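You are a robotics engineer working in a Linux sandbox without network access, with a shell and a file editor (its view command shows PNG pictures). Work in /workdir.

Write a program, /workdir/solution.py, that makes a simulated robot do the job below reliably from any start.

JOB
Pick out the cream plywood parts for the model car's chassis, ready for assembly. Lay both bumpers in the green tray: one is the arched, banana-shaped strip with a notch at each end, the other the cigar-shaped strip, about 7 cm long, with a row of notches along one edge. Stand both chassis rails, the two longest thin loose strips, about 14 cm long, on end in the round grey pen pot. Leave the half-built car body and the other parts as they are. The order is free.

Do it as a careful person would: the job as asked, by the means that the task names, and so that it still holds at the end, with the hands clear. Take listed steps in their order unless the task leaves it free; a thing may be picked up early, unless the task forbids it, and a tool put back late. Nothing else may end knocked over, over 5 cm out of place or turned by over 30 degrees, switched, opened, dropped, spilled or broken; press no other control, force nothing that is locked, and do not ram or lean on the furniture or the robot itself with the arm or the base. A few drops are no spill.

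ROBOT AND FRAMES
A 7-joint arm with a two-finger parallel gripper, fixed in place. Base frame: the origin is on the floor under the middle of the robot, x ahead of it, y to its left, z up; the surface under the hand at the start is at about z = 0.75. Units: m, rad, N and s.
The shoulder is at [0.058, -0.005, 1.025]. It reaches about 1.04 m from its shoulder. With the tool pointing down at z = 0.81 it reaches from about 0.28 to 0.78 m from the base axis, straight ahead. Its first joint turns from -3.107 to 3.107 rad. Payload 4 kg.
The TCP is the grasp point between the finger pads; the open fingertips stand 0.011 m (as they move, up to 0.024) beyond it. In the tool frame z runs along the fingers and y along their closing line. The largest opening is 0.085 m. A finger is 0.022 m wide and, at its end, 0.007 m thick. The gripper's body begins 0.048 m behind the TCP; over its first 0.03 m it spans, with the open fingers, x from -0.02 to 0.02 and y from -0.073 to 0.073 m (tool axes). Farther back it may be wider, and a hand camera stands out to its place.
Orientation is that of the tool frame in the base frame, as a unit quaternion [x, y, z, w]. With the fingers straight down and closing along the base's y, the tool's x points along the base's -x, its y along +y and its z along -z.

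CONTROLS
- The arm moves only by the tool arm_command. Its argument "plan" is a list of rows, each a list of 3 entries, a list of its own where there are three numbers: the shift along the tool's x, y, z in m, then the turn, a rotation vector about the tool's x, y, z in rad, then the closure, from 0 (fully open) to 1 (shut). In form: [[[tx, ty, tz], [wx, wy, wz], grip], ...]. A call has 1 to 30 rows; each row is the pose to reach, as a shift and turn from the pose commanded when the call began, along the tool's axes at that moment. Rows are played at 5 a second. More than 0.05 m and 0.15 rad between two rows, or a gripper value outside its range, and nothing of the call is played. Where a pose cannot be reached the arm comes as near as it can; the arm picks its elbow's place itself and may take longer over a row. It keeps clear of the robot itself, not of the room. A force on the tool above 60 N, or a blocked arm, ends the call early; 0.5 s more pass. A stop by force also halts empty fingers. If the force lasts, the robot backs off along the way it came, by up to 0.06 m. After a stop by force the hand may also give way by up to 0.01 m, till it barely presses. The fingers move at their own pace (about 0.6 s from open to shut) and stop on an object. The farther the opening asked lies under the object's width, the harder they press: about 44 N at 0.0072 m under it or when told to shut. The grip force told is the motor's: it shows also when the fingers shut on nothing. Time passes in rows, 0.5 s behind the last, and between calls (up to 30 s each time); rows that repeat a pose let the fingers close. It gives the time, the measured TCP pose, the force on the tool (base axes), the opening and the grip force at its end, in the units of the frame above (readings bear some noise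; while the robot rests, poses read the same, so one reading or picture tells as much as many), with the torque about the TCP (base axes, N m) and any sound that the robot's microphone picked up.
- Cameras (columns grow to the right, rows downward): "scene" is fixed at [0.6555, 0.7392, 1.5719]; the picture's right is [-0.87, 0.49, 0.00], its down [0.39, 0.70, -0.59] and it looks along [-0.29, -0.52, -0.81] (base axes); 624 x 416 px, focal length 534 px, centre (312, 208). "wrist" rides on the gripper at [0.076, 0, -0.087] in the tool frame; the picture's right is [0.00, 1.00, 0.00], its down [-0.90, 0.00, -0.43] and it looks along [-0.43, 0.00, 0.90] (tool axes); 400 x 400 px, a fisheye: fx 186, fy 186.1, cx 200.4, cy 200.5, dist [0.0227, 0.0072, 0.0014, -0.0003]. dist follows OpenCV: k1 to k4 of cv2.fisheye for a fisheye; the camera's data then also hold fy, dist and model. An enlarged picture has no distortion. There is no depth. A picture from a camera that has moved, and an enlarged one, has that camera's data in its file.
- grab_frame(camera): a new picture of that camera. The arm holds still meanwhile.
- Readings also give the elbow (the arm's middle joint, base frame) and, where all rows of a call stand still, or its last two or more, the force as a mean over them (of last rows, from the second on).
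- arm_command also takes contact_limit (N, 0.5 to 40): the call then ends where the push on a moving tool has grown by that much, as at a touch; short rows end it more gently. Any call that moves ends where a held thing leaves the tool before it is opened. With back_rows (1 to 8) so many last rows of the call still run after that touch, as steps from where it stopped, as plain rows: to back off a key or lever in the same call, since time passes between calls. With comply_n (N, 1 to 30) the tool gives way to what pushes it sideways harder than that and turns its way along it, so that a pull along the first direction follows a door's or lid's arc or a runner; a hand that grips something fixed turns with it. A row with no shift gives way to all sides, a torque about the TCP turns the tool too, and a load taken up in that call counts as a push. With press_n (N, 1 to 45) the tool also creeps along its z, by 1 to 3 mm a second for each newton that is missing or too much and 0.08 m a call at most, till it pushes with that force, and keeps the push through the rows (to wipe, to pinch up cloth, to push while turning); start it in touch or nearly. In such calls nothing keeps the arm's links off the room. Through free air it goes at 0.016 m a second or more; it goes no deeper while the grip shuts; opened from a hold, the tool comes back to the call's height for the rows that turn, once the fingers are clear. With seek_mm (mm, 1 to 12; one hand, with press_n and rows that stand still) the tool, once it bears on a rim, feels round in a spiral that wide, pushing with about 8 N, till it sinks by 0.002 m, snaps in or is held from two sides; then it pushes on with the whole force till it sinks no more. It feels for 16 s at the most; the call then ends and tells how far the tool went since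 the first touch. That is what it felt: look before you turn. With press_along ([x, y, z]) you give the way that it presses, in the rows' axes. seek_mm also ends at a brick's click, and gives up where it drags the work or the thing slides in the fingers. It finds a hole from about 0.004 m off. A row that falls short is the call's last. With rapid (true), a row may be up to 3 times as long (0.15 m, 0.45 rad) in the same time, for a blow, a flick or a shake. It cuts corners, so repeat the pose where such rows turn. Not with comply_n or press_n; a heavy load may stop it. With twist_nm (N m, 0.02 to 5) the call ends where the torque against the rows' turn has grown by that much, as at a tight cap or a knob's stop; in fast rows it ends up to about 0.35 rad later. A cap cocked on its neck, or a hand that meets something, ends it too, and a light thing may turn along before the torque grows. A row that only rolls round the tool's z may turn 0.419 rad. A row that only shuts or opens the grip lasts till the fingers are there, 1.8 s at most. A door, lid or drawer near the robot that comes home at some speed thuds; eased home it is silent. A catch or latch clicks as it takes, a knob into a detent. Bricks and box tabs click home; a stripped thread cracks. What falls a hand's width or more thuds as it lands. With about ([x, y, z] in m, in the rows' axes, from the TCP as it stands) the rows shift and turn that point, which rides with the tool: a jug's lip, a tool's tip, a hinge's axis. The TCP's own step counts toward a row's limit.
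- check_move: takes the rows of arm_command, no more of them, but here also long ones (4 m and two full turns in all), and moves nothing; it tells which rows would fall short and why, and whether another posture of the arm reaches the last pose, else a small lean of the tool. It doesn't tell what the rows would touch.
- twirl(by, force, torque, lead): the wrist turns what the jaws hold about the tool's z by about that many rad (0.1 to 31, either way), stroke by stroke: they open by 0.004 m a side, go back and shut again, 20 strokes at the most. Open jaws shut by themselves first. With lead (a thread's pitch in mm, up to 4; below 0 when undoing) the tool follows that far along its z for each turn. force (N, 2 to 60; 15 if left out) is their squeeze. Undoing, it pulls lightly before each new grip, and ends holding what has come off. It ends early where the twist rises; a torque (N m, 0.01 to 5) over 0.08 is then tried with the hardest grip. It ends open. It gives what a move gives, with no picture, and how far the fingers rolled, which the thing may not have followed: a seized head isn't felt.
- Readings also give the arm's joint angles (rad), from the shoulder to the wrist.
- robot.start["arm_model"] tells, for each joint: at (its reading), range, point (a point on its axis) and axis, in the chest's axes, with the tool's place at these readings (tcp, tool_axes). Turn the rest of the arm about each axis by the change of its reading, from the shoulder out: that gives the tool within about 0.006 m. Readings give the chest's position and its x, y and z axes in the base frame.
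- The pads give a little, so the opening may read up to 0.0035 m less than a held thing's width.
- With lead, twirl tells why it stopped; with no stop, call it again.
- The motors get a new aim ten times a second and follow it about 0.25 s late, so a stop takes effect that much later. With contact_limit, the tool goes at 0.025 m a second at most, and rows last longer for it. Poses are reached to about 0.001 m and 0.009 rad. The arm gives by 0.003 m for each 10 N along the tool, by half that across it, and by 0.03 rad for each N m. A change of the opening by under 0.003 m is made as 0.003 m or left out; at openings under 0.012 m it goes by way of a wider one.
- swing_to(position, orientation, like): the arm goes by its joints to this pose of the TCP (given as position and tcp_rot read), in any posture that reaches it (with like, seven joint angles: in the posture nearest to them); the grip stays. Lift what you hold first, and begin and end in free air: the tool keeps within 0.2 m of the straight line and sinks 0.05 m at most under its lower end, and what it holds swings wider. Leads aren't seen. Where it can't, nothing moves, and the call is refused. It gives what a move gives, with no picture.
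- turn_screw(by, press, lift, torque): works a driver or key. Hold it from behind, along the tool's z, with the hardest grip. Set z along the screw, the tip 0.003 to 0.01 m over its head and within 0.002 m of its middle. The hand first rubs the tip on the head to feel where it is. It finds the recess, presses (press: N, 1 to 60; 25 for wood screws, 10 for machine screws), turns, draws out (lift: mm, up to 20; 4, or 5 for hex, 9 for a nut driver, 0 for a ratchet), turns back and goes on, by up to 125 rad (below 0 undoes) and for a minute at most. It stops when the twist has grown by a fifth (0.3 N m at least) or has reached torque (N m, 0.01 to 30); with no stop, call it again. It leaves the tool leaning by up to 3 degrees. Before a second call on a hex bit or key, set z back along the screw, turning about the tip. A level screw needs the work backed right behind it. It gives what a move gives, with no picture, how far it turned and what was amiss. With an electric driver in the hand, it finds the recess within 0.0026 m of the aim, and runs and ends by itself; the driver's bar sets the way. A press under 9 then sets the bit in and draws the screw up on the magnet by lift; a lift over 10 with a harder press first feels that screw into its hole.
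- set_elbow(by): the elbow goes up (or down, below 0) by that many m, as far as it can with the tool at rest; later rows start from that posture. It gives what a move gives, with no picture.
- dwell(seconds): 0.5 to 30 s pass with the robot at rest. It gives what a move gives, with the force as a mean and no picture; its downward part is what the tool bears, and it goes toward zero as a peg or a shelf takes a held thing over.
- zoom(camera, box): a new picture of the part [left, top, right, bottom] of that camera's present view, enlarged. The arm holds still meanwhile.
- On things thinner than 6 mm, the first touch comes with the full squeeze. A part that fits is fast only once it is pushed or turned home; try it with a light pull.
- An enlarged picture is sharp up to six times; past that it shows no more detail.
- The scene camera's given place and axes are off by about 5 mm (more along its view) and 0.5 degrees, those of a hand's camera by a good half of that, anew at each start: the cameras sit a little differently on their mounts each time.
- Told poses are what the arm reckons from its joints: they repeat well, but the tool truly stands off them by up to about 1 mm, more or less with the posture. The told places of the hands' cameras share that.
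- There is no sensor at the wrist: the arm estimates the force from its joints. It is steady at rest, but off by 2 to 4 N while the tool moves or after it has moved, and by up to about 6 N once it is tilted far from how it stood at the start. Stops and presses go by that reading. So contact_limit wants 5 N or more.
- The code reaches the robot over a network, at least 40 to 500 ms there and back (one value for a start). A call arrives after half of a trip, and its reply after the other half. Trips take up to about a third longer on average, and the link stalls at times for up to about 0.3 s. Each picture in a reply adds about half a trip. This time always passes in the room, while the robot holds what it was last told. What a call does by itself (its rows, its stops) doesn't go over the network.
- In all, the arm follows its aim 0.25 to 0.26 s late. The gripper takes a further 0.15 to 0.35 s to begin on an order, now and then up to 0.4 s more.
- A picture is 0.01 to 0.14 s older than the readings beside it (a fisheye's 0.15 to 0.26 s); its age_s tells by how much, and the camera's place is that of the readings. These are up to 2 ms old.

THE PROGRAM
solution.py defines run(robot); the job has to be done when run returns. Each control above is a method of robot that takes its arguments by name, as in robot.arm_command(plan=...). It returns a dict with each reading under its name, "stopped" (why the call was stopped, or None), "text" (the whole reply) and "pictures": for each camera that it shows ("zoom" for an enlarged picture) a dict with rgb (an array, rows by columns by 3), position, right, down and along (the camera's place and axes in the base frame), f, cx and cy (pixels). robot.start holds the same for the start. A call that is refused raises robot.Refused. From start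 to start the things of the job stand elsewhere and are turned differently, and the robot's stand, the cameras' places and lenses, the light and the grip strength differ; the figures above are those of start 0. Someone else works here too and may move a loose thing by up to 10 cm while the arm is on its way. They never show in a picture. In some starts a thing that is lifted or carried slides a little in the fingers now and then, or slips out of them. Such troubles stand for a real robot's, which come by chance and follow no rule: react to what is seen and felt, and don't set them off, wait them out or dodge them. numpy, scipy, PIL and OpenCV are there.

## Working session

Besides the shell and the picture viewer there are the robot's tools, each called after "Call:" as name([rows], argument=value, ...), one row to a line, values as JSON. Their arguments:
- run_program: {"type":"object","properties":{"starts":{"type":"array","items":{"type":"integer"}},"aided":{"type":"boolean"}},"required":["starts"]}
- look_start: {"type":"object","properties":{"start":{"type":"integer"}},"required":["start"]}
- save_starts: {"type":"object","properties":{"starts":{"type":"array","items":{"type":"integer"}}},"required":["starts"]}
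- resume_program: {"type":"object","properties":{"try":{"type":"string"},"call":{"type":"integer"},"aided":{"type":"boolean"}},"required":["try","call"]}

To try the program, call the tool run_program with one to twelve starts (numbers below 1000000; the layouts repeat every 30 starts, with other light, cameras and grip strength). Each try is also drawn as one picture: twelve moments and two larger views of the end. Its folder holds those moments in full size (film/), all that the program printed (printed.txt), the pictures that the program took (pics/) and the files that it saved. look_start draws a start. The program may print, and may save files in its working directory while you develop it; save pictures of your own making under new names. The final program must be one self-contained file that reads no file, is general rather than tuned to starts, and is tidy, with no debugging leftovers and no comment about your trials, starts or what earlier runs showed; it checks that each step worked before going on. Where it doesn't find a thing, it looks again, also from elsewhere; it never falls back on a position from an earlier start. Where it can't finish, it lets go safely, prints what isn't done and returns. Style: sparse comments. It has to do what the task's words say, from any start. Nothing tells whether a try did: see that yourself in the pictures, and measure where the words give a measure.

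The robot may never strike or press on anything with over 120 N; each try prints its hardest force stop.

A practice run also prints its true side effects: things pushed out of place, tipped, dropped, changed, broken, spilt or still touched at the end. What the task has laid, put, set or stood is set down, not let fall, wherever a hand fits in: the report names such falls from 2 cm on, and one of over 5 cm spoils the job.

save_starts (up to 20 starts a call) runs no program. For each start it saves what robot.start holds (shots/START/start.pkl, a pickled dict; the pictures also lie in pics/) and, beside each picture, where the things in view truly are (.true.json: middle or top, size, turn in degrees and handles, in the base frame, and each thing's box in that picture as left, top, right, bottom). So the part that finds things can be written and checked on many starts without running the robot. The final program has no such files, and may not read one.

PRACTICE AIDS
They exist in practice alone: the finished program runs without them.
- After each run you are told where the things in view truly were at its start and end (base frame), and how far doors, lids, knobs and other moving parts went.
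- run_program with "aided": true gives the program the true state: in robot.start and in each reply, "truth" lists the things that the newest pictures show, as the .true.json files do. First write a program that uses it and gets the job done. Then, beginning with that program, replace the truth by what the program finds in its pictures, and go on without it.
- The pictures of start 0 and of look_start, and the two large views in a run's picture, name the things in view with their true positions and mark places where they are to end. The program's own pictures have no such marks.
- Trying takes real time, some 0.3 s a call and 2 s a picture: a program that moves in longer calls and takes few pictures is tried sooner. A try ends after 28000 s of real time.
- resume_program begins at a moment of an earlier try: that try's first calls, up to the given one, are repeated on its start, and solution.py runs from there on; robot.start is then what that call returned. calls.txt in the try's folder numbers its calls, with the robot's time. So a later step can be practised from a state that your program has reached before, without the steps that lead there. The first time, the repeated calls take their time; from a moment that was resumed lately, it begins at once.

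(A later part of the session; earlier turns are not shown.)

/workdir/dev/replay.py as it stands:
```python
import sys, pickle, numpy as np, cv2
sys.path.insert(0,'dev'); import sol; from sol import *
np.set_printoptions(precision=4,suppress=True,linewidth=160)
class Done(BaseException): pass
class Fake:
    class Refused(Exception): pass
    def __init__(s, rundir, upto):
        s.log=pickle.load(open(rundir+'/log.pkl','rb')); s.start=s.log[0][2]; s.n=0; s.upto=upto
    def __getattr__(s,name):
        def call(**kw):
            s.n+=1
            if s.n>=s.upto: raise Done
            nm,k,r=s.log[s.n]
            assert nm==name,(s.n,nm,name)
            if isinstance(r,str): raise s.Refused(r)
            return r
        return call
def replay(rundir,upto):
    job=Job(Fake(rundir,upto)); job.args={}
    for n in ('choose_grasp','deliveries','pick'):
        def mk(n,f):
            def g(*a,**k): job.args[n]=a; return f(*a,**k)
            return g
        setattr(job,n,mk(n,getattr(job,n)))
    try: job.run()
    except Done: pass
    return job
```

```bash
cd /workdir; head -c 29000 src/d_job.py
```

```text
# ---------------------------------------------------------------- grasps and placements

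LOOK_HEIGHT = TABLE + 0.205
APPROACH = 0.11
HOVER = 0.03
POT_HOVER = 0.15
RAIL_LEAN = np.radians(14)
RELEASE_GAP = 0.025
SURE = 0.78


@lru_cache(None)
def waist(shape, along, slope):
    """How pads whose lower edges rise along a shape close on it: middle, width, heading and wedge.

    The wedge is the pads' urge to climb onto the part where it widens under their rising edges.
    """
    reach = PLY / abs(slope)
    fits = []
    for skew in [0.0] if shape is RAIL else np.radians(np.arange(-24, 25, 2)):
        axes = turn(skew * UP)[:2, :2]
        run, across = ((shape.edge - [along, 0]) @ axes * [np.sign(slope), 1]).T
        held, beyond = (across[(run > -reach / 2 - 0.001) & (run < reach / 2 + more)] for more in (0, 0.004))
        middle = [along, 0] + axes[:, 1] * (held.min() + held.max()) / 2
        fits.append((middle, np.ptp(held), skew, (np.ptp(beyond) - np.ptp(held)) / 0.004 / abs(slope)))
    return min(fits, key=lambda fit: fit[1] + 0.002 * abs(fit[2]))


@dataclass
class Grasp:
    """A pinch across a lying part, with the corners of tilted pads."""
    along: float
    facing: int
    tilt: float

    def waist(self, shape):
        return waist(shape, self.along, self.facing * np.tan(self.tilt))

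    def on(self, part):
        """The pose with the fingertips on the part's bed, the opening for it, and the width held."""
        middle, width, skew, _ = self.waist(part.shape)
        gap = width + (0.012 if part.shape is RAIL else 0.008)
        way = self.facing * part.axes @ heading(skew)
        pose = Pose(np.zeros(3), np.arctan2(way[1], way[0]), self.tilt)
        corner = np.array([-np.sign(self.tilt) * PAD_HALF, 0, tip_length(gap)])
        p = part.points(middle) - PLY / 2 / np.tan(self.tilt) * heading(pose.yaw) - pose.R @ corner
        return replace(pose, p=p - PLY * UP).unwound(), gap, width


def grasp_options(shape):
    """Grasps with their costs: a bumper by its middle, a rail by one end with the hand leaning back."""
    if shape is RAIL:
        spots = [(-0.049, 1, 0), (0.0445, -1, 0.3), (-0.057, 1, 1.2), (0.06, -1, 2)]
        tilts = [(30, 0), (20, 0.3), (38, 0.5), (12, 1.2)]
    else:
        places = (0, 4, -4, 8, -8) + ((12, -12) if shape is BANANA else (21, -21))
        spots = [(x / 1000, facing, abs(x) / 16) for x in places for facing in (1, -1)]
        tilts = [(sign * a, cost) for a, cost in ((21, 0), (14, 0.1), (29, 0.4), (9, 0.8)) for sign in (1, -1)]
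    grasps = [(a + b, Grasp(along, facing, np.radians(tilt)))
              for (along, facing, a), (tilt, b) in product(spots, tilts)]
    return [(cost + 5 * ramp(grasp.waist(shape)[3], 0.15, 1.2), grasp) for cost, grasp in grasps]


def shortfall(distance, wanted):
    """A cost that is zero from the wanted distance on and large at a collision."""
    lack = max(1 - distance / wanted, 0)
    return 3 * lack ** 2 + 4 * (distance < 0.001)


def cheapest(options, extra, tries):
    """Rank (cost, option) pairs, working out the extra cost only where it could matter."""
    ranked = []
    for cost, option in sorted(options, key=lambda pair: pair[0])[:tries]:
        if len(ranked) > 2 and cost > ranked[2][0] - 0.3 or ranked and ranked[0][0] < cost - 0.5:
            break
        more = extra(option)
        if np.isfinite(more):
            ranked = sorted(ranked + [(cost + more, option)], key=lambda pair: pair[0])
    return ranked


def resting(held, spot, yaw, tip=0.0):
    """The pose that has a held part lying on a spot, level but for a tip."""
    level = np.clip(np.arctan(held.axes[2, 0] / held.axes[0, 0]), -0.8, 0.8)
    pose = Pose(np.zeros(3), yaw, level + tip)
    part = pose.carry(held)
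    lowest = min(part.outline()[:, 2].min() - PLY, (tip_corners(0.016) @ pose.R[2]).min())
    return replace(pose, p=spot - at_height(part.centre, lowest)).unwound()


def lay_options(tray, held, laid):
    """Poses that lay a held bumper in the tray, with their costs."""
    slots = [(side * 0.026, 0, yaw) for side in (1, -1) for yaw in (55, 70, 110, 125)]
    slots += [(0, side * 0.017, 0) for side in (1, -1)]
    if len(laid):
        slots += product((-0.034, -0.017, 0.017, 0.034), (-0.018, 0, 0.018), range(0, 180, 30))
    obstacles = np.vstack([tray.walls(), laid])
    options = []
    for (x, y, yaw), flip, (tip, cost) in product(slots, (0, 180), ((0, 0), (0.2, 3), (-0.2, 3))):
        pose = resting(held, tray.points([x, y], TRAY_FLOOR), tray.yaw + np.radians(yaw + flip), tip)
        room = min(tray.room(pose.carry(held).outline()).min(), clearance(pose, RELEASE_GAP, obstacles, held))
        options.append((cost + shortfall(room, 0.011), pose))
    return options


def stand_options(pot, held, standing):
    """Poses that set a held rail's free end on the pot's floor, its top leaning near the far rim."""
    way = held.axes[:, 0] * np.sign(held.axes[:, 0] @ [0.8, 0, 0.6])
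    foot = held.centre + way * RAIL.length / 2 - held.axes[:, 2] * PLY / 2
    tilt = RAIL_LEAN - np.arctan2(way[0], way[2])
    others = np.vstack([np.linspace(a, b, 40) for a, b in standing] + [np.zeros((0, 3))])
    rim = at_height(pot, POT_TOP) + (POT_RADIUS - 0.001) * circle(72)
    spots = ((0.011, 0.002), (-0.011, 0.002), (0.014, -0.01), (-0.014, -0.01))
    options = []
    for bearing, (aside, back) in product(np.radians(np.arange(-165, 166, 15)), spots):
        pose = Pose(np.zeros(3), np.arctan2(pot[1], pot[0]) + bearing, tilt)
        spot = at_height(pot, POT_FLOOR) - back * heading(pose.yaw) + aside * heading(pose.yaw + np.pi / 2)
        pose = replace(pose, p=spot - pose.R @ foot)
        room = min(clearance(pose.shifted(up * UP), RELEASE_GAP, others, held) for up in (0, 0.03, 0.06, 0.09))
        cost = shortfall(room - 0.006, 0.016) + shortfall(clearance(pose, RELEASE_GAP, rim), 0.008)
        # Rails that lean different ways can be told apart afterwards.
        cost += sum(ramp(unit(at_height(a - b, 0)) @ heading(pose.yaw), 0.6, 0.9) for a, b in standing)
        options.append((cost + 0.5 * (back < 0), pose))
    return options


def descent(goal, held):
    """The way down to a placing pose; it begins where the camera sees the place past the part."""
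    if held.shape is not RAIL:
        return [goal.shifted(HOVER * UP), goal]
    hover, lookout = goal.shifted(POT_HOVER * UP), replace(goal, tilt=max(goal.tilt, -0.5))
    return [lookout.shifted(hover.carry(held).foot() - lookout.carry(held).foot()), hover, goal]


# ---------------------------------------------------------------- looking

class Bench:
    """What is known of the table and the things on it, and the looks that keep it up to date."""

    def __init__(self, robot, arm):
        self.robot, self.arm = robot, arm
        pictures = robot.start["pictures"]
        self.home, self.home_view = arm.pose, View(pictures["wrist"])
        self.offset, self.calibrated = np.zeros(3), False
        self.table = table_outline([View(picture) for picture in pictures.values()])
        self.grid = Grid(np.maximum(self.table.min(0), -REACH) - 0.04,
                         np.minimum(self.table.max(0), REACH) + 0.04, 0.003)
        self.levels = np.linspace(TRAY_TOP + 0.004, CLUTTER_TOP, 9)
        self.solid = np.array([self.grid.fill(self.table)] * len(self.levels))
        self.pot = self.tray = None
        self.leads = {thing: [] for thing in ("pot", "tray", RAIL, CIGAR, BANANA)}
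        self.fresh, self.laid, self.standing = set(), {}, []

    def workspace(self, grid):
        top = ndimage.binary_dilation(grid.fill(self.table), iterations=int(0.02 / grid.step))
        return top & (np.linalg.norm(grid.xy, axis=-1) < REACH)

    def frame(self, name):
        centre, yaw = (self.pot, 0.0) if name == "pot" else (self.tray.centre, self.tray.yaw)
        return Pose(at_height(centre, 0), yaw)

    def wrist_view(self, picture):
        tool = self.arm.measured.R
        return View(picture, tool @ self.offset, tool)

    def zoom(self, points):
        """A wrist close-up that takes in some points."""
        self.arm.settle()
        now, view = self.arm.measured, self.home_view
        uv = view.pixels(((points - now.p) @ now.R - self.offset) @ self.home.R.T + self.home.p)
        size = np.array(view.blue.shape[::-1])
        half = np.clip(np.ptp(uv, axis=0).max() / 2 + 4, 20, 0.35 * size[0])
        middle = np.clip((uv.min(0) + uv.max(0)) / 2, half + 12, size - half - 12)
        box = [int(v) for v in np.r_[middle - half, middle + half]]
        return self.wrist_view(self.robot.zoom(camera="wrist", box=box)["pictures"]["zoom"])

    def calibrate(self):
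        arm = self.arm
        pads = np.vstack([tip_corners(FULL_GAP), tip_corners(0.02) + [0.008, 0, 0]])
        views, gaps = [], []
        for gap in (FULL_GAP, 0.026):
            arm.grip(gap)
            views.append(self.zoom(arm.measured.p + pads @ arm.measured.R.T))
            gaps.append(arm.gap)
        offset, score = camera_offset(*views, gaps, arm.measured.p)
        if score > 0.5:
            self.offset, self.calibrated = offset, True

    def glance(self):
        """A wide wrist picture: it clears free space and brings pot and tray up to date."""
        view = self.wrist_view(self.robot.grab_frame(camera="wrist")["pictures"]["wrist"])
        if self.arm.load is not None:
            view.hide(self.arm.measured.carry(self.arm.load).outline())
        self.carve(view)
        grid = Grid.around(view.eye, 0.3, 0.003)
        allowed = self.workspace(grid)
        self.fresh = set()
        pot, score = find_pot(view, grid, allowed)
        shift = at_height(pot - self.pot, 0) if self.pot is not None else UP
        if score > (0.5 if np.linalg.norm(shift) < 0.012 else 1.15):
            self.standing = [(foot + shift, top + shift) for foot, top in self.standing]
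            self.pot, self.leads["pot"] = pot, [pot]
            self.fresh.add("pot")
        tray = find_tray(view, grid, allowed)
        if tray:
            if self.tray is not None:
                tray.yaw = self.tray.yaw + wrap(2 * (tray.yaw - self.tray.yaw)) / 2
            self.tray, self.leads["tray"] = tray, [tray.centre]
            self.fresh.add("tray")
        return view

    def carve(self, view):
        """Space is free along every ray that ends on the table or on something small."""
        grid = Grid.around(view.eye, 0.45, 0.0015)
        ground = at_height(grid.xy, FACE)
        seen = view.sees(ground) & (np.linalg.norm(ground - view.eye, axis=-1) < 0.5)
        low = view.top(np.maximum(view.bare, view.green), grid, FACE) > 0.5
        inland = ndimage.binary_erosion(grid.fill(self.table), iterations=20, border_value=1)
        labels, _ = ndimage.label(ndimage.binary_opening(~((low | ~inland) & seen)))
        free = (np.bincount(labels.ravel()) * grid.step ** 2 < 0.002)[labels] | (labels == 0)
        free = (ndimage.binary_erosion(free) & seen).astype(np.uint8)
        for layer, z in zip(self.solid, self.levels):
            cells = (view.onto(at_height(self.grid.xy, z), FACE)[..., :2] - grid.low) / grid.step
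            layer &= cv2.remap(free, cells.astype(np.float32), None, cv2.INTER_NEAREST) == 0

    def survey(self):
        """Note where the scene camera suggests to look for each thing."""
        whole = View(self.robot.grab_frame(camera="scene")["pictures"]["scene"])
        area = self.workspace(self.grid)
        (pot, score), tray = find_pot(whole, self.grid, area), find_tray(whole, self.grid, area)
        self.leads["pot"] = [pot] if score > 0.7 else []
        self.leads["tray"] = [tray.centre] if tray else []
        ground, size = at_height(self.grid.xy[area], FACE), np.array(whole.blue.shape[::-1])
        ground = ground[whole.sees(ground)]
        found = []
        if len(ground):
            uv = whole.pixels(ground)
            span = size * np.clip(0.0013 / whole.grain(ground.mean(0)), 0.4, 0.6)
            low, high = np.minimum(uv.min(0), size - span), np.maximum(uv.max(0) - span, 0)
            counts = np.ceil(np.maximum(high - low, 0) / (0.7 * span)).astype(int) + 1
            for corner in product(*map(np.linspace, low, high, counts)):
                inside = np.all((uv > corner) & (uv < corner + span), 1)
                if inside.mean() > 0.04:
                    box = [int(v) for v in np.r_[corner, corner + span]]
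                    view = View(self.robot.zoom(camera="scene", box=box)["pictures"]["zoom"])
                    grid = Grid(ground[inside].min(0) - 0.03, ground[inside].max(0) + 0.03, 0.002)
                    for shape in (RAIL, CIGAR, BANANA):
                        found += find_parts(view, shape, grid, 3, self.workspace(grid))
        for shape in (RAIL, CIGAR, BANANA):
            spots = []
            for part in sorted(found, key=lambda p: -p.score):
                apart = all(np.linalg.norm(part.centre - spot) > 0.015 for spot in spots)
                if part.shape is shape and part.score > 0.7 and apart:
                    spots.append(part.centre)
            self.leads[shape] = spots[:3]

    def go_over(self, spot):
        """Bring the wrist camera over a spot, high above everything."""
        arm = self.arm
        ahead = np.arctan2(spot[1], spot[0])
        radius = np.clip(np.hypot(*spot[:2]) - 0.076, 0.33, 0.7)
        height = LOOK_HEIGHT
        if arm.load is not None:
            height += max(np.linalg.norm(arm.load.ends(), axis=1).max() - 0.05, 0)
        pose = arm.kinematics.drawn_in(Pose(at_height(radius * heading(ahead), height), ahead))
        arm.rise(height)
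        twisted = abs(arm.q[2]) > 0.7 or abs(arm.q[4]) > 1.7
        if arm.load is None and (twisted or arm.kinematics.trace(arm.q, [arm.pose, pose])[0] is None):
            arm.rise(height + 0.05)
            arm.swing(arm.kinematics.drawn_in(pose.shifted(0.05 * UP)))
        arm.go(pose)

    def look_at(self, spot):
        self.go_over(spot)
        if not self.calibrated and self.arm.load is None:
            self.calibrate()
        return self.glance()

    def places(self, thing):
        """Where to look: where it was seen last, where the scene camera has it now, then everywhere."""
        yield from self.leads[thing][:1]
        self.go_over(self.home.p)
        self.arm.rise(self.home.p[2])
        self.survey()
        yield from list(self.leads[thing])
        ring = [r * heading(a) for r, step in ((0.42, 0.6), (0.68, 0.33)) for a in np.arange(-2, 2, step)]
        table = self.table.astype(np.float32)
        yield from sorted((p for p in ring if cv2.pointPolygonTest(table, tuple(p[:2]), False) > 0),
                          key=lambda p: np.arctan2(p[1], p[0]))

    def locate(self, name):
        """Find the pot or the tray and look at it from above."""
        for spot in self.places(name):
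            self.look_at(spot)
            if name in self.fresh:
                if np.linalg.norm(self.leads[name][0] - spot[:2]) > 0.04:
                    self.look_at(self.leads[name][0])
                return
        raise Mishap(f"the {name} was not found")

    def inspect(self, shape, spot):
        """A close-up of a spot: the part if it lies there, and the view."""
        view = self.zoom(at_height(spot, FACE) + (shape.length / 2 + 0.028) * circle(16))
        grid = Grid.around(spot, shape.length / 2 + 0.04, 0.001)
        parts = find_parts(view, shape, grid, 2)
        if parts and parts[0].score > SURE:
            return settled(view, parts[0]), view
        part = find_overlying(view, shape, grid)
        return (settled(view, part, FACE + PLY) if part.score > SURE else None), view

    def hints(self, shape, spot):
        """Places round a spot that deserve a close look."""
        grid = Grid.around(spot, 0.24, 0.002)
        seen = find_parts(self.look_at(spot), shape, grid, 5, self.workspace(grid))
        hints = [part.centre for part in seen[:2] if part.score > 0.7]
        yield from hints
        if all(np.linalg.norm(hint[:2] - spot[:2]) > 0.02 for hint in hints):
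            yield spot
        view = self.zoom(at_height(spot, FACE) + 0.17 * circle(16))
        part = find_overlying(view, shape, Grid.around(spot, 0.18, 0.001))
        if part.score > 0.6:
            yield part.centre

    def find(self, shape):
        """Find a loose part and look at it from above: (part, view), or None."""
        for spot in self.places(shape):
            for hint in self.hints(shape, spot):
                part, view = self.inspect(shape, hint)
                if part and np.linalg.norm(part.centre[:2] - spot[:2]) > 0.05:
                    self.look_at(part.centre)
                    part, view = self.inspect(shape, part.centre)
                    if not part:
                        self.go_over(spot)
                if part:
                    others = [p for p in self.leads[shape] if np.linalg.norm(p - part.centre) > 0.035]
                    self.leads[shape] = [part.centre] + others
                    return part, view
        return None

    def confirm(self, part):
        """The part as seen from just above it, or None if it isn't there."""
        view, now = self.zoom(part.surroundings(0.3)), self.arm.measured
        for box, side in product(hand_boxes(self.arm.gap)[:2], (1, -1)):
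            view.hide(now.p + np.array(list(product(*box.T))) * [1, side, 1] @ now.R.T)
        for fit, z in ((fit_lying, FACE), (fit_overlying, FACE + PLY)):
            seen = fit(view, part)
            if seen.score > SURE - 0.05:
                return settled(view, seen, z)
        return None

    def check_load(self):
        """See how the part sits in the fingers now."""
        arm = self.arm
        part, R = arm.measured.carry(arm.load), arm.measured.R
        pinch = arm.measured.p + R @ [0, 0, tip_length(arm.gap)]
        pinch = min(part.points(np.linspace([-0.5, 0], [0.5, 0], 60) * part.shape.length),
                    key=lambda p: np.linalg.norm(p - pinch))
        seen = fit_held(self.zoom(part.surroundings(0.35)), part, pinch, R[:, 1])
        if seen.score > 0.65:
            arm.load = arm.measured.take(seen)

    def check_tray(self):
        """See which bumpers lie in the tray."""
        self.locate("tray")
        view = self.zoom(at_height(self.tray.centre, FACE) + 0.08 * circle(16))
        self.laid = {}
        for shape in (CIGAR, BANANA):
            for part in find_parts(view, shape, Grid.around(self.tray.centre, 0.09, 0.001), 2)[:1]:
                if part.score > SURE:
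                    self.leads[shape] = [part.centre]
                    if self.in_tray(part):
                        part.centre = view.onto(part.centre, TRAY_FLOOR + PLY)
                        self.laid[shape] = self.frame("tray").take(part)

    def in_tray(self, part):
        return self.tray.room(part.outline()).min() > -0.002

    def in_pot(self, foot):
        """See whether the pot is still round a held rail's foot: its floor hides the blue table."""
        view = self.glance()
        floor = np.vstack([at_height(self.pot, POT_FLOOR) + r * circle(24) for r in (0.014, 0.021, 0.028)])
        blue = (view.sample(view.neutral, floor) < 0.5) & view.sees(floor)
        return blue.mean() < 0.2 and np.linalg.norm(foot[:2] - self.pot) < POT_RADIUS - 0.003

    def count_standing(self, expected):
        """See how many rails stand in the pot, from up to three places."""
        self.locate("pot")
        best = []
        for aside in (None, 0.07, -0.07):
            if aside:
                self.look_at(at_height(self.pot, 0) + aside * np.cross(UP, unit(at_height(self.pot, 0))))
            view = self.zoom(at_height(self.pot, POT_TOP + 0.04) + 0.065 * circle(16))
            best = max(best, find_standing(view, self.pot), key=len)
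            if len(best) >= expected:
                self.standing = best
                break
        return len(best)

    def obstacles(self, with_pot=True):
        """Points on all that stands higher than a flat part."""
        shell = self.solid & ~ndimage.binary_erosion(self.solid)
        shell[:, ::2, ::2] = shell[:, 1::2, 1::2] = False
        level, row, col = np.nonzero(shell)
        cloud = np.column_stack([self.grid.xy[row, col], self.levels[level]])
        clouds = [cloud[np.linalg.norm(cloud[:, :2] - self.pot, axis=1) > POT_RADIUS + 0.008], self.tray.walls()]
        if with_pot:
            clouds += [at_height(self.pot, z) + POT_RADIUS * circle(48) for z in np.linspace(FACE, POT_TOP, 14)]
            clouds += [at_height(self.pot, POT_TOP) + r * circle(24) for r in (0.01, 0.02, 0.03)]
            clouds += [np.linspace(low, top, 30) for foot, top in self.standing
                       for low in (foot, at_height(top, FACE))]
        return np.vstack(clouds)

    def contents(self):
        """Points on what lies in the tray."""
        outlines = [self.frame("tray").carry(part).outline() for part in self.laid.values()]
        return np.vstack(outlines + [np.zeros((0, 3))])


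# ---------------------------------------------------------------- the job

class Job:
    def __init__(self, robot):
        self.troubles = (Mishap, robot.Refused)
        self.arm = Arm(robot)
        self.bench = Bench(robot, self.arm)
        self.stood, self.origin = 0, None

    def route(self, goal):
        """The lowest way to a pose that keeps the hand and its load clear, and wide of the pot."""
        arm, pot = self.arm, at_height(self.bench.pot, POT_TOP)
        obstacles = np.vstack([self.bench.obstacles()] + [pot + r * circle(48) for r in np.arange(0.06, 0.13, 0.02)])
        for lift in np.arange(0, 0.26, 0.025):
            z = min(arm.pose.p[2], goal.p[2]) + lift
            way = [arm.kinematics.drawn_in(replace(pose, p=at_height(pose.p, max(z, pose.p[2]))))
                   for pose in (arm.pose, goal)]
            if all(clearance(pose, arm.gap, obstacles, arm.load) > 0.011
                   and pose.carry(arm.load).foot()[2] > TABLE + 0.02 for pose in between(way, 0.012, 0.08)):
                break
        return way + [goal]

    def deliveries(self, start, q, held, obstacles):
        """Ranked poses that put a held part in its place, the arm coming from start in posture q."""
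        bench = self.bench
        if held.shape is RAIL:
            options = stand_options(bench.pot, held, bench.standing)
        else:
            options = lay_options(bench.tray, held, bench.contents())

        def extra(pose):
            strain = self.arm.kinematics.trace(q, [start] + descent(pose, held))[1]
            room = clearance(pose, RELEASE_GAP, obstacles)
            return strain + shortfall(room, 0.01) + 0.05 * abs(pose.yaw - start.yaw)

        return cheapest(options, extra, 150)

    def approach(self, pose):
        high = replace(pose, p=at_height(pose.p, self.arm.pose.p[2]))
        return [self.arm.kinematics.drawn_in(high), pose.shifted(APPROACH * UP)]

    def choose_grasp(self, part, flat, failed):
        """The best grasp that is clear of the neighbours and lets the part be put in its place."""
        arm, tall = self.arm, self.bench.obstacles()
        tall = tall[np.linalg.norm(tall[:, :2] - part.centre[:2], axis=1) < 0.3]
        beyond = self.bench.obstacles(with_pot=part.shape is not RAIL)
        options = []
        for cost, grasp in grasp_options(part.shape):
            pose, gap, _ = grasp.on(part)
            if arm.kinematics.in_reach(pose):
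                cost += sum(2.0 * (grasp == other) + 1.5 * (grasp.facing == other.facing and grasp.tilt * other.tilt > 0)
                            for other in failed)
                cost += shortfall(clearance(pose, gap, flat), 0.004) + shortfall(clearance(pose, gap, tall), 0.012)
                options.append((cost, grasp))

        def extra(grasp):
            pose = grasp.on(part)[0]
            lifted = pose.shifted(HOVER * UP)
            q, strain = arm.kinematics.trace(arm.q, [arm.pose, *self.approach(pose), pose, lifted])
            ends = self.deliveries(lifted, q, pose.take(part), beyond) if q is not None else []
            return strain + ends[0][0] if ends else np.inf

        for _, grasp in cheapest(options, extra, 400):
            pose = grasp.on(part)[0]
            if arm.can_follow(self.approach(pose) + [pose]):
                return grasp
        raise Mishap("there is no way to take it")

    def pick(self, part, grasp, flat, insist):
        """Take a part; with insist, also where it is hard to see or lies on something."""
        arm, bench = self.arm, self.bench
        pose, gap, _ = grasp.on(part)
        arm.grip(gap)
        arm.go(*self.approach(pose))
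        pot = bench.pot
        bench.glance()
        if np.linalg.norm(bench.pot - pot) > 0.012 and clearance(pose, gap, bench.obstacles()) < 0.01:
            raise Mishap("the pot was moved into the way")
        arm.go(pose.shifted(HOVER * UP), step=0.025)
        seen = bench.confirm(part)
        if seen is None and not insist:
            raise Mishap("it is not where it was")
        part = seen or part
        pose, gap, width = grasp.on(part)
        pose.yaw = arm.pose.yaw + wrap(pose.yaw - arm.pose.yaw)
        arm.go(pose.shifted(HOVER * UP))
        # At first the fingers stay above whatever a part lies on, so as not to pinch that too.
        shallow = part.raised and not insist and clearance(pose, width, flat) < 0.001
        height = arm.touch(pose, 0.005, part.centre[2] - FACE + (-PLY - 0.0005 if shallow else 0.005))
        if height is not None and height > (0.008 if insist else 0.002):
            raise Mishap("a finger came down on something")
        for opening in (width - 0.004, 0):
            arm.grip(opening)
            if arm.squeeze < 6 or abs(arm.gap - width) > 0.004:
                arm.release(max(arm.gap + 0.004, width + 0.004))
                raise Mishap("the fingers missed it")
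        self.origin = at_height(part.centre, part.centre[2] - PLY), arm.pose.yaw
        arm.load = arm.pose.take(part)
        arm.go(arm.pose.shifted(HOVER * UP), step=0.008)
        bench.check_load()

    def deliver(self):
        """Carry the load over its place, look again, and put it there once nothing has shifted."""
        arm, bench = self.arm, self.bench
        rail = arm.load.shape is RAIL
        name = "pot" if rail else "tray"
        for _ in range(6):
            for _, goal in self.deliveries(arm.pose, arm.q, arm.load, bench.obstacles(with_pot=not rail)):
                lookout, *rest = descent(goal, arm.load)
                way = self.route(lookout)
                if arm.can_follow(way + rest):
                    break
            else:
                raise Mishap(f"there is no way into the {name}")
            planned = bench.frame(name).take(goal.carry(arm.load))
            arm.go(*way, step=0.025)
            bench.check_load()
            bench.glance()
            if name not in bench.fresh:
                bench.locate(name)
                continue
            drift = bench.frame(name).carry(planned).ends() - goal.carry(arm.load).ends()
            if np.linalg.norm(drift, axis=1).max() < 0.009:
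                lower = np.argmin(goal.carry(arm.load).ends()[:, 2])
                goal = goal.shifted(drift[lower] if rail else at_height(drift.mean(0), 0))
                if self.stand(goal) if rail else self.lay(goal):
                    return
        raise Mishap(f"it could not be put into the {name}")

    def lay(self, goal):
        arm = self.arm
        arm.go(goal.shifted(HOVER * UP))
        height = arm.touch(goal, 0.006, 0.006)
        arrived = height is None or height < 0.005
        if arrived:
            arm.release(arm.gap + 0.008)
        arm.go(goal.shifted(HOVER * UP), step=0.012)
        return arrived

    def stand(self, goal):
        arm, bench = self.arm, self.bench
        arm.go(goal.shifted(POT_HOVER * UP))
        height = arm.touch(goal, 0.008, 0.012)
        foot, top = sorted(arm.pose.carry(arm.load).ends(), key=lambda end: end[2])
        inside = bench.in_pot(foot)
        if inside and (height is None or height < 0.015):
            arm.release(RELEASE_GAP)
            bench.standing.append((foot, top))
            self.stood += 1
            arm.go(arm.pose.shifted(-0.05 * arm.pose.R[:, 2]), step=0.012)
            return True
        if inside:
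            bench.standing.append((at_height(foot, POT_FLOOR), foot))
        arm.go(goal.shifted(POT_HOVER * UP), step=0.015)
        return False

    def recover(self):
        """Put back whatever is held and take the hand up."""
        arm = self.arm
        for _ in range(3):
            try:
                if arm.load is not None:
                    arm.rise(arm.pose.p[2] + 0.02)
                    back = resting(arm.load, *self.origin)
                    arm.go(*self.route(back.shifted(HOVER * UP)), step=0.025)
                    arm.touch(back, 0.01, 0.01)
                    arm.release(arm.gap + 0.008)
                re
```

```bash
cd /workdir; tail -c +28500 src/d_job.py; ls runs; ls runs/019*; cat dev/drops.py; cat dev/tr.sh; cat dev/t4.py
```

```text
lse

    def recover(self):
        """Put back whatever is held and take the hand up."""
        arm = self.arm
        for _ in range(3):
            try:
                if arm.load is not None:
                    arm.rise(arm.pose.p[2] + 0.02)
                    back = resting(arm.load, *self.origin)
                    arm.go(*self.route(back.shifted(HOVER * UP)), step=0.025)
                    arm.touch(back, 0.01, 0.01)
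                    arm.release(arm.gap + 0.008)
                return arm.rise(LOOK_HEIGHT)
            except self.troubles as trouble:
                print("while backing off:", trouble)

    def fetch(self, shape):
        """Bring one loose part of a shape to its place."""
        bench, failed, last, lost = self.bench, [], None, None
        for _ in range(7):
            self.origin = None
            try:
                if shape is RAIL and lost is not None and self.fell_into_pot(lost):
                    break
                found = bench.find(shape)
                if found is None:
                    return print(f"{shape.name}: not found")
                part, view = found
                fell = lost is not None and lost[2] > TRAY_FLOOR + 0.065
                if shape is not RAIL and bench.in_tray(part) and not fell:
                    return
                if last is None or np.linalg.norm(part.centre - last) > 0.01:
                    failed = []
                last = part.centre
                flat = litter(view, part)
                failed.append(self.choose_grasp(part, flat, failed))
                self.pick(part, failed[-1], flat, insist=len(failed) > 1)
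                self.deliver()
                break
            except self.troubles as trouble:
                print(f"{shape.name}: {trouble}")
                if self.origin is not None and self.arm.load is None:
                    lost = self.arm.pose.p
                self.recover()
                if self.origin is not None:
                    bench.leads[shape][:1] = [at_height(self.arm.pose.p, FACE)]
        else:
            return
        del bench.leads[shape][:1]

    def fell_into_pot(self, lost):
        near = np.linalg.norm(lost[:2] - self.bench.pot) < 0.12
        inside = near and self.bench.count_standing(self.stood + 1) > self.stood
        self.stood += int(inside)
        return inside

    def check(self, shape):
        if shape is not RAIL:
            self.bench.check_tray()
        elif self.stood:
            self.stood = min(self.stood, self.bench.count_standing(self.stood))
        else:
            self.bench.locate("pot")

    def undone(self):
        return [shape for shape in (CIGAR, BANANA) if shape not in self.bench.laid] + [RAIL] * (2 - self.stood)

    def run(self):
        self.bench.survey()
        for _ in range(3):
            try:
                self.check(CIGAR)
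                self.check(RAIL)
                for shape in self.undone():
                    self.fetch(shape)
                    self.check(shape)
                self.check(CIGAR)
            except self.troubles as trouble:
                print(trouble)
            self.recover()
            if not self.undone():
                return print("Both bumpers lie in the tray and both rails stand in the pot.")
        print("Not seen in place:", ", ".join(shape.name for shape in self.undone()))


def run(robot):
    Job(robot).run()
003_start0
004_start0
005_start0
006_start0
007_start0
008_start0
009_start0
010_start0
011_start0
012_start1
012_start14
012_start15
012_start25
012_start3
012_start8
013_start0
014_start1
014_start25
014_start3
015_start25
016_start0
016_start14
016_start15
016_start25
016_start8
017_start15
018_start2
019_start19
019_start20
019_start21
019_start22
019_start26
019_start5
019_start7
019_start9
020_start5
021_start0
runs/019_start19:
calls.txt
film
film.png
log.pkl
pics
printed.txt
solution.py
trace.txt

runs/019_start20:
calls.txt
film
film.png
log.pkl
pics
printed.txt
solution.py
trace.txt

runs/019_start21:
calls.txt
film
film.png
log.pkl
pics
printed.txt
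solution.py
trace.txt

runs/019_start22:
calls.txt
film
film.png
log.pkl
pics
printed.txt
solution.py
trace.txt

runs/019_start26:
calls.txt
film
film.png
log.pkl
pics
printed.txt
solution.py
trace.txt

runs/019_start5:
calls.txt
film
film.png
log.pkl
pics
printed.txt
solution.py
trace.txt

runs/019_start7:
calls.txt
film
film.png
log.pkl
pics
printed.txt
solution.py
trace.txt

runs/019_start9:
calls.txt
film
film.png
log.pkl
pics
printed.txt
solution.py
trace.txt


# ---- development: deliberate drops
_deliver = Job.deliver
_count = {}
def _dropping(self):
    arm, bench = self.arm, self.bench
    shape = arm.load.shape
    k = _count[shape] = _count.get(shape, 0) + 1
    plan = _DROPS(bench).get((shape, k))
    if plan is None: return _deliver(self)
    spot, yaw = np.array(plan[0]), plan[1]
    best = None
    for flip in (0, np.pi):
        goal = resting(arm.load, spot, np.radians(yaw) + flip)
        q, strain = arm.kinematics.trace(arm.q, [arm.pose, goal])
        if q is not None and (best is None or strain < best[0]): best = strain, goal
    if best is None: print('no drop pose'); return _deliver(self)
    arm.go(*self.route(best[1]), step=0.025)
    arm.release(arm.gap + 0.012)
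    raise Mishap('DELIBERATE DROP')
Job.deliver = _dropping
def _DROPS(bench):
    return {(CIGAR, 1): (at_height(bench.tray.centre, 0.83), 20),
            (BANANA, 1): (bench.tray.points([0.062, 0.0], 0.79), np.degrees(bench.tray.yaw) + 15),
            (RAIL, 1): ([0.385, 0.69, 0.79], 100),
            (RAIL, 3): (bench.tray.points([0.0, -0.075], 0.79), np.degrees(bench.tray.yaw) + 80)}
#!/bin/bash
# tr.sh RUN FROM TO
awk -v a=$2 -v b=$3 '{ if (match($0,/^   #[0-9]+/)) n=substr($0,5,RLENGTH-4)+0; if (n>=a && n<=b) print }' /workdir/runs/$1/trace.txt | grep -v -e find_parts -e find_tray -e ' zoom ' -e grab_frame -e ' dwell ' | sed -e 's/ F=\[[^]]*\]//' -e 's/np.float64//g' -e 's/arm_command //' -e 's/STOP stopped in row/STOP/' | cut -c1-${4:-200}
from replay import *
job=replay(sys.argv[1],int(sys.argv[2]))
part,flat,failed=job.args['choose_grasp']
tall=job.bench.obstacles()
pickle.dump((part,flat,tall,job.bench.solid,job.bench.grid,job.bench.levels),open('/workdir/dev/g.pkl','wb'))
rows=[]
for cost,g in grasp_options(part.shape):
    pose,gap,_=g.on(part)
    a,b=clearance(pose,gap,flat),clearance(pose,gap,tall)
    rows.append((cost+shortfall(a,0.004)+shortfall(b,0.012),cost,g.along,g.facing,np.degrees(g.tilt),a,b,job.arm.kinematics.in_reach(pose)))
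print(part)
for r in sorted(rows)[:40]: print(np.array(r))
im=(job.bench.solid.sum(0)*28).astype(np.uint8)
cv2.imwrite('dev/o.png',cv2.resize(im,None,fx=2,fy=2)[::-1])
```

View /workdir/runs/019_start7/film.png

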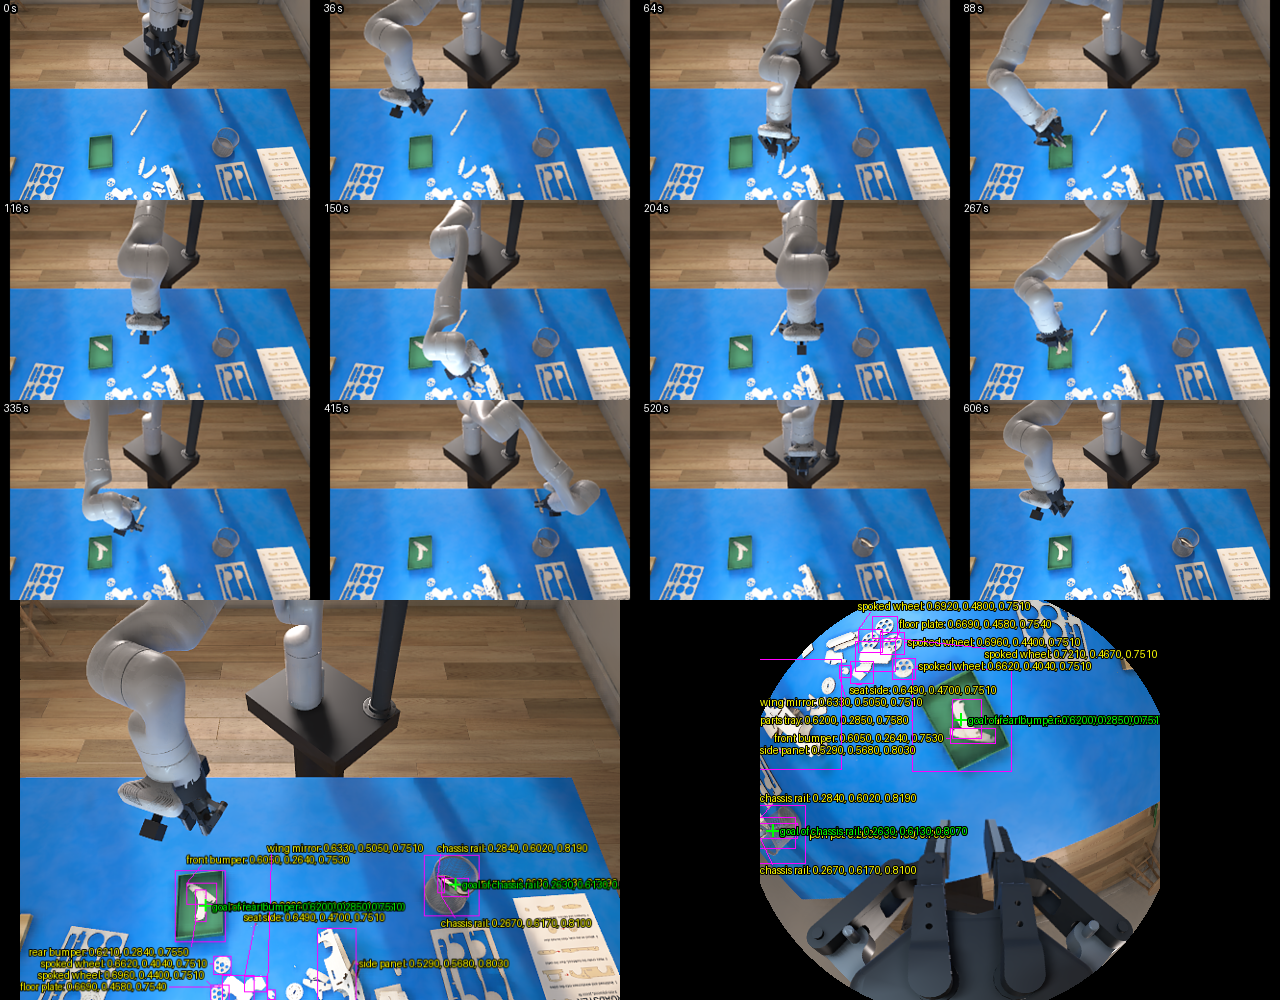

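```bash
cd /workdir; cat dev/replay.py; cat runs/019_start7/printed.txt | head -50; dev/tr.sh 019_start7 55 105 220
```

```text
import sys, pickle, numpy as np, cv2
sys.path.insert(0,'dev'); import sol; from sol import *
np.set_printoptions(precision=4,suppress=True,linewidth=160)
class Done(BaseException): pass
class Fake:
    class Refused(Exception): pass
    def __init__(s, rundir, upto):
        s.log=pickle.load(open(rundir+'/log.pkl','rb')); s.start=s.log[0][2]; s.n=0; s.upto=upto
    def __getattr__(s,name):
        def call(**kw):
            s.n+=1
            if s.n>=s.upto: raise Done
            nm,k,r=s.log[s.n]
            assert nm==name,(s.n,nm,name)
            if isinstance(r,str): raise s.Refused(r)
            return r
        return call
def replay(rundir,upto):
    job=Job(Fake(rundir,upto)); job.args={}
    for n in ('choose_grasp','deliveries','pick'):
        def mk(n,f):
            def g(*a,**k): job.args[n]=a; return f(*a,**k)
            return g
        setattr(job,n,mk(n,getattr(job,n)))
    try: job.run()
    except Done: pass
    return job
#68 banana-shaped bumper: the part slipped out of the fingers
#84 banana-shaped bumper: it is not where it was
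#266 Not seen in place: banana-shaped bumper
#266 cpu 201
   #55 check every row is in reach
 choose_grasp -> Grasp(along=0.012, facing=-1, tilt=(0.15707963267948966)) (1.8s)
   #56 rows=1 t=128.1 p=[0.4824, 0.4257, 0.9553] gap=0.0272 g=0.1 q=[0.89, 0.77, 0.24, 1.01, -0.17, 1.38, 0.03]  
   #57 rows=24 t=133.8 p=[0.5466, 0.4761, 0.909] gap=0.0272 g=0.0 q=[0.7, 1.24, -0.23, 0.17, 0.08, 1.82, 2.1]  
   #58 rows=1 t=135.0 p=[0.5517, 0.48, 0.8853] gap=0.0272 g=0.2 q=[0.7, 1.28, -0.22, 0.15, 0.08, 1.8, 2.11]  
 find_pot -> [[0.488, 0.6394], 0.2151] (0.5s)
   #60 rows=4 t=138.1 p=[0.5524, 0.4802, 0.8062] gap=0.0272 g=0.0 q=[0.67, 1.28, -0.23, 0.41, 0.08, 1.54, 2.11]  
 confirm -> <banana c=[0.5336, 0.4806, 0.753] yaw=-4.0 pitch=0.0 s=0.973> (0.1s)
   #63 rows=1 t=141.6 p=[0.5481, 0.4808, 0.8058] gap=0.0272 g=0.1 q=[0.67, 1.27, -0.23, 0.45, 0.08, 1.52, 2.1]  
   #64 rows=6 t=143.6 p=[0.5481, 0.4809, 0.7796] gap=0.0272 g=0.1 q=[0.67, 1.29, -0.23, 0.48, 0.09, 1.47, 2.11]  
   #65 rows=11 t=146.7 p=[0.5481, 0.4808, 0.7754] gap=0.0221 g=0.1 q=[0.67, 1.29, -0.23, 0.49, 0.09, 1.45, 2.11] STOP 10: the force on the tool changed by as much as was asked; the commanded po 
 touch -> -0.0000 (0.0s)
   #66 rows=1 t=148.6 p=[0.5487, 0.4803, 0.7754] gap=0.0163 g=17.3 q=[0.67, 1.29, -0.23, 0.49, 0.09, 1.45, 2.11]  
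   #67 rows=1 t=150.1 p=[0.5487, 0.4803, 0.7754] gap=0.0163 g=35.7 q=[0.67, 1.29, -0.23, 0.49, 0.09, 1.45, 2.11]  
   #68 rows=4 t=151.7 p=[0.5482, 0.4806, 0.805] gap=0.0013 g=1.2 q=[0.67, 1.26, -0.23, 0.46, 0.09, 1.5, 2.1] STOP 4: the held thing left the tool; the commanded pose is now the measured one 
>> banana-shaped bumper: the part slipped out of the fingers
   #69 rows=5 t=153.6 p=[0.5333, 0.4678, 0.9553] gap=0.0 g=29.0 q=[0.69, 1.14, -0.24, 0.25, 0.08, 1.84, 2.08]  
   #70 rows=22 t=158.8 p=[0.4765, 0.4169, 0.9549] gap=0.0 g=29.2 q=[0.87, 0.74, 0.18, 1.06, -0.12, 1.35, 0.01]  
 find_pot -> [[0.2667, 0.6117], 1.5389] (0.9s)
   #74 rows=2 t=170.2 p=[0.4736, 0.4755, 0.9549] gap=0.0 g=29.3 q=[0.92, 0.86, 0.19, 0.83, -0.14, 1.47, 0.01]  
 find_pot -> [[0.2656, 0.6126], 1.2287] (0.7s)
 find_overlying -> <banana c=[0.5276, 0.5279, 0.7541] yaw=65.4 pitch=0.0 s=0.809> (1.5s)
 find -> [<banana c=[0.5275, 0.528, 0.756] yaw=65.4 pitch=0.0 s=0.809>, view] (11.3s)
   #78 check every row is in reach
 choose_grasp -> Grasp(along=0.0, facing=1, tilt=(0.3665191429188092)) (4.2s)
   #79 rows=1 t=182.7 p=[0.4736, 0.4752, 0.9551] gap=0.0227 g=0.1 q=[0.92, 0.86, 0.19, 0.84, -0.14, 1.46, 0.01]  
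   #80 rows=8 t=185.2 p=[0.5297, 0.525, 0.8901] gap=0.0227 g=0.1 q=[0.79, 0.83, 0.01, 1.16, -0.19, 0.81, 0.47]  
 find_pot -> [[0.6746, 0.5339], 0.2779] (0.8s)
   #82 rows=4 t=188.5 p=[0.5298, 0.5245, 0.8096] gap=0.0227 g=0.0 q=[0.78, 0.94, -0.02, 1.23, -0.19, 0.64, 0.5]  
 confirm -> None (0.2s)
>> banana-shaped bumper: it is not where it was
   #85 rows=6 t=193.0 p=[0.5298, 0.5244, 0.9551] gap=0.0227 g=0.1 q=[0.8, 0.78, 0.03, 1.05, -0.18, 0.97, 0.44]  
   #86 rows=6 t=195.1 p=[0.4743, 0.4742, 0.9559] gap=0.0227 g=0.2 q=[0.92, 0.85, 0.18, 0.84, -0.14, 1.46, 0.0]  
 find_pot -> [[0.2664, 0.6122], 1.2017] (0.9s)
 find_overlying -> <banana c=[0.4982, 0.3515, 0.756] yaw=-49.0 pitch=0.0 s=-0.080> (4.1s)
 find_overlying -> <banana c=[0.5278, 0.5281, 0.7511] yaw=-114.6 pitch=0.0 s=0.795> (1.7s)
 find -> [<banana c=[0.5278, 0.5282, 0.756] yaw=-114.6 pitch=0.0 s=0.795>, view] (16.8s)
   #92 check every row is in reach
 choose_grasp -> Grasp(along=0.0, facing=-1, tilt=(0.24434609527920614)) (5.5s)
   #93 rows=1 t=223.8 p=[0.4743, 0.4743, 0.9549] gap=0.0227 g=0.0 q=[0.92, 0.85, 0.18, 0.84, -0.14, 1.46, 0.0]  
   #94 rows=7 t=226.1 p=[0.5304, 0.5267, 0.8899] gap=0.0227 g=0.0 q=[0.82, 0.92, 0.05, 0.95, -0.14, 1.05, 0.4]  
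 find_pot -> [[0.6749, 0.5402], 0.2646] (0.6s)
   #96 rows=4 t=229.3 p=[0.5305, 0.5258, 0.8088] gap=0.0227 g=0.1 q=[0.83, 1.0, 0.06, 1.04, -0.17, 0.87, 0.44]  
 confirm -> None (0.4s)
   #99 rows=1 t=233.0 p=[0.5303, 0.5256, 0.8088] gap=0.0227 g=0.0 q=[0.83, 1.0, 0.06, 1.04, -0.17, 0.87, 0.44]  
   #100 rows=6 t=235.0 p=[0.5304, 0.5257, 0.7844] gap=0.0227 g=0.1 q=[0.83, 1.03, 0.05, 1.06, -0.17, 0.83, 0.44]  
   #101 rows=14 t=238.6 p=[0.53, 0.5255, 0.7758] gap=0.0227 g=0.5 q=[0.83, 1.04, 0.05, 1.06, -0.17, 0.81, 0.45] STOP 14: the force on the tool changed by as much as was asked; the commanded po 
 touch -> -0.0033 (0.0s)
   #102 rows=1 t=240.1 p=[0.5303, 0.5255, 0.7761] gap=0.0147 g=19.9 q=[0.83, 1.04, 0.06, 1.06, -0.17, 0.81, 0.44]  
   #103 rows=1 t=241.5 p=[0.5299, 0.5262, 0.7761] gap=0.0147 g=35.3 q=[0.83, 1.04, 0.06, 1.06, -0.17, 0.81, 0.44]  
   #104 rows=4 t=243.2 p=[0.5303, 0.5262, 0.8057] gap=0.0147 g=35.7 q=[0.83, 1.0, 0.06, 1.04, -0.17, 0.87, 0.43]  
```

```bash
cd /workdir; cat > dev/t18.py <<'EOF'
import pickle,glob,re,collections
c=collections.Counter()
for f in sorted(glob.glob('runs/01[6-9]*/log.pkl')):
    log=pickle.load(open(f,'rb'))
    for n,(name,kw,r) in enumerate(log):
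        if isinstance(r,dict) and name=='arm_command' and 'short' in r['text'].split('truth')[0]:
            print(f,n,r['stopped'],'|',r['text'].split('truth')[0][:420].replace('\n',' / '))
    del log
EOF
python dev/t18.py | head -20; cat runs/019_start22/printed.txt; cat runs/019_start26/printed.txt
```

```text
runs/016_start15/log.pkl 115 None | t: 243.6 / position: [0.2333, 0.6314, 0.9545] / tcp_rot: [0.964, -0.004, -0.267, -0.008] / ft_force: [1.9, 0.3, -0.5] / wrist_torque: [-0.07, 0.0, 0.1] / finger_gap: 0.0 / grasp_force: 18.6 / joint angles: [1.101, 1.279, 0.956, 0.035, -1.491, 2.04, -1.279] / elbow: [0.25, 0.3571, 1.1409] / out of reach, approached as far as the arm can: row 8 (row 8: joint 4, 6 at its end (1 is at the shoulder); short by 0.003 m and 0.105 rad) / joints 
runs/019_start22/log.pkl 168 None | t: 418.7 / position: [0.636, 0.4754, 1.0185] / tcp_rot: [0.157, 0.961, -0.033, 0.224] / ft_force: [0.2, -0.8, 0.0] / wrist_torque: [0.01, 0.32, 0.16] / finger_gap: 0.0125 / grasp_force: 41.6 / joint angles: [0.853, 1.19, -0.422, 0.024, 0.841, 1.728, 2.063] / elbow: [0.3201, 0.2899, 1.1839] / out of reach, approached as far as the arm can: row 3 (row 3: joint 4 at its end (1 is at the shoulder); short by 0.002 m and 0.052 rad) / joints a
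runs/019_start22/log.pkl 171 None | t: 422.9 / position: [0.6288, 0.46, 1.0385] / tcp_rot: [0.225, 0.95, -0.024, 0.214] / ft_force: [0.7, -0.9, -0.7] / wrist_torque: [-0.32, 0.19, 0.35] / finger_gap: 0.0125 / grasp_force: 41.4 / joint angles: [0.838, 1.148, -0.408, 0.044, 0.813, 1.77, 1.941] / elbow: [0.321, 0.28, 1.2] / out of reach, approached as far as the arm can: row 2 (row 2: joint 4 at its end (1 is at the shoulder); short by 0.004 m and 0.052 rad) / joints allow a
runs/019_start22/log.pkl 172 None | t: 424.1 / position: [0.6299, 0.4603, 1.0369] / tcp_rot: [0.232, 0.949, -0.022, 0.213] / ft_force: [0.6, -0.3, -0.6] / wrist_torque: [-0.37, 0.19, 0.22] / finger_gap: 0.0125 / grasp_force: 41.0 / joint angles: [0.84, 1.159, -0.407, 0.021, 0.813, 1.777, 1.936] / elbow: [0.3208, 0.283, 1.1949] / out of reach, approached as far as the arm can: row 1 (row 1: joint 4 at its end (1 is at the shoulder); short by 0.009 m and 0.087 rad) / joints
runs/019_start22/log.pkl 211 None | t: 524.8 / position: [0.6047, 0.534, 1.0195] / tcp_rot: [0.703, -0.678, -0.153, -0.15] / ft_force: [0.9, 0.6, -0.9] / wrist_torque: [-0.07, 0.24, 0.11] / finger_gap: 0.0127 / grasp_force: 42.0 / joint angles: [0.639, 1.161, 0.25, 0.052, -0.602, 1.67, -2.243] / elbow: [0.373, 0.226, 1.1912] / out of reach, approached as far as the arm can: row 5 (row 5: joint 4 at its end (1 is at the shoulder); short by 0.003 m and 0.105 rad) / joints a
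runs/019_start22/log.pkl 212 None | t: 527.4 / position: [0.5999, 0.5366, 1.0205] / tcp_rot: [0.738, -0.643, -0.137, -0.154] / ft_force: [0.6, 0.4, 0.2] / wrist_torque: [-0.22, 0.26, 0.03] / finger_gap: 0.0127 / grasp_force: 42.4 / joint angles: [0.654, 1.162, 0.361, 0.031, -0.691, 1.688, -2.161] / elbow: [0.3711, 0.2309, 1.1901] / out of reach, approached as far as the arm can: row 2 (row 2: joint 4 at its end (1 is at the shoulder); short by 0.006 m and 0.105 rad) / joi
runs/019_start22/log.pkl 249 None | t: 616.6 / position: [0.6041, 0.5337, 1.02] / tcp_rot: [0.704, -0.678, -0.151, -0.149] / ft_force: [-0.5, 0.3, -1.1] / wrist_torque: [-0.25, 0.11, -0.02] / finger_gap: 0.0125 / grasp_force: 41.8 / joint angles: [0.641, 1.166, 0.265, 0.035, -0.613, 1.681, -2.25] / elbow: [0.3742, 0.227, 1.1892] / out of reach, approached as far as the arm can: row 5 (row 5: joint 4 at its end (1 is at the shoulder); short by 0.003 m and 0.105 rad) / join
runs/019_start22/log.pkl 250 None | t: 619.3 / position: [0.5999, 0.5362, 1.0201] / tcp_rot: [0.738, -0.642, -0.138, -0.153] / ft_force: [1.3, 2.0, -0.9] / wrist_torque: [-0.56, 0.34, 0.16] / finger_gap: 0.0125 / grasp_force: 41.5 / joint angles: [0.654, 1.162, 0.377, 0.035, -0.709, 1.688, -2.157] / elbow: [0.3712, 0.2309, 1.1901] / out of reach, approached as far as the arm can: row 2 (row 2: joint 4 at its end (1 is at the shoulder); short by 0.006 m and 0.105 rad) / jo
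#169 chassis rail: the arm fell short
#173 while backing off: the arm fell short
#212 chassis rail: the arm fell short
#250 chassis rail: the arm fell short
#307 Both bumpers lie in the tray and both rails stand in the pot.
#307 cpu 183
#34 cigar-shaped bumper: the fingers missed it
#62 cigar-shaped bumper: the part slipped out of the fingers
#90 banana-shaped bumper: the part slipped out of the fingers
#147 chassis rail: the part slipped out of the fingers
#236 Both bumpers lie in the tray and both rails stand in the pot.
#236 cpu 144
```

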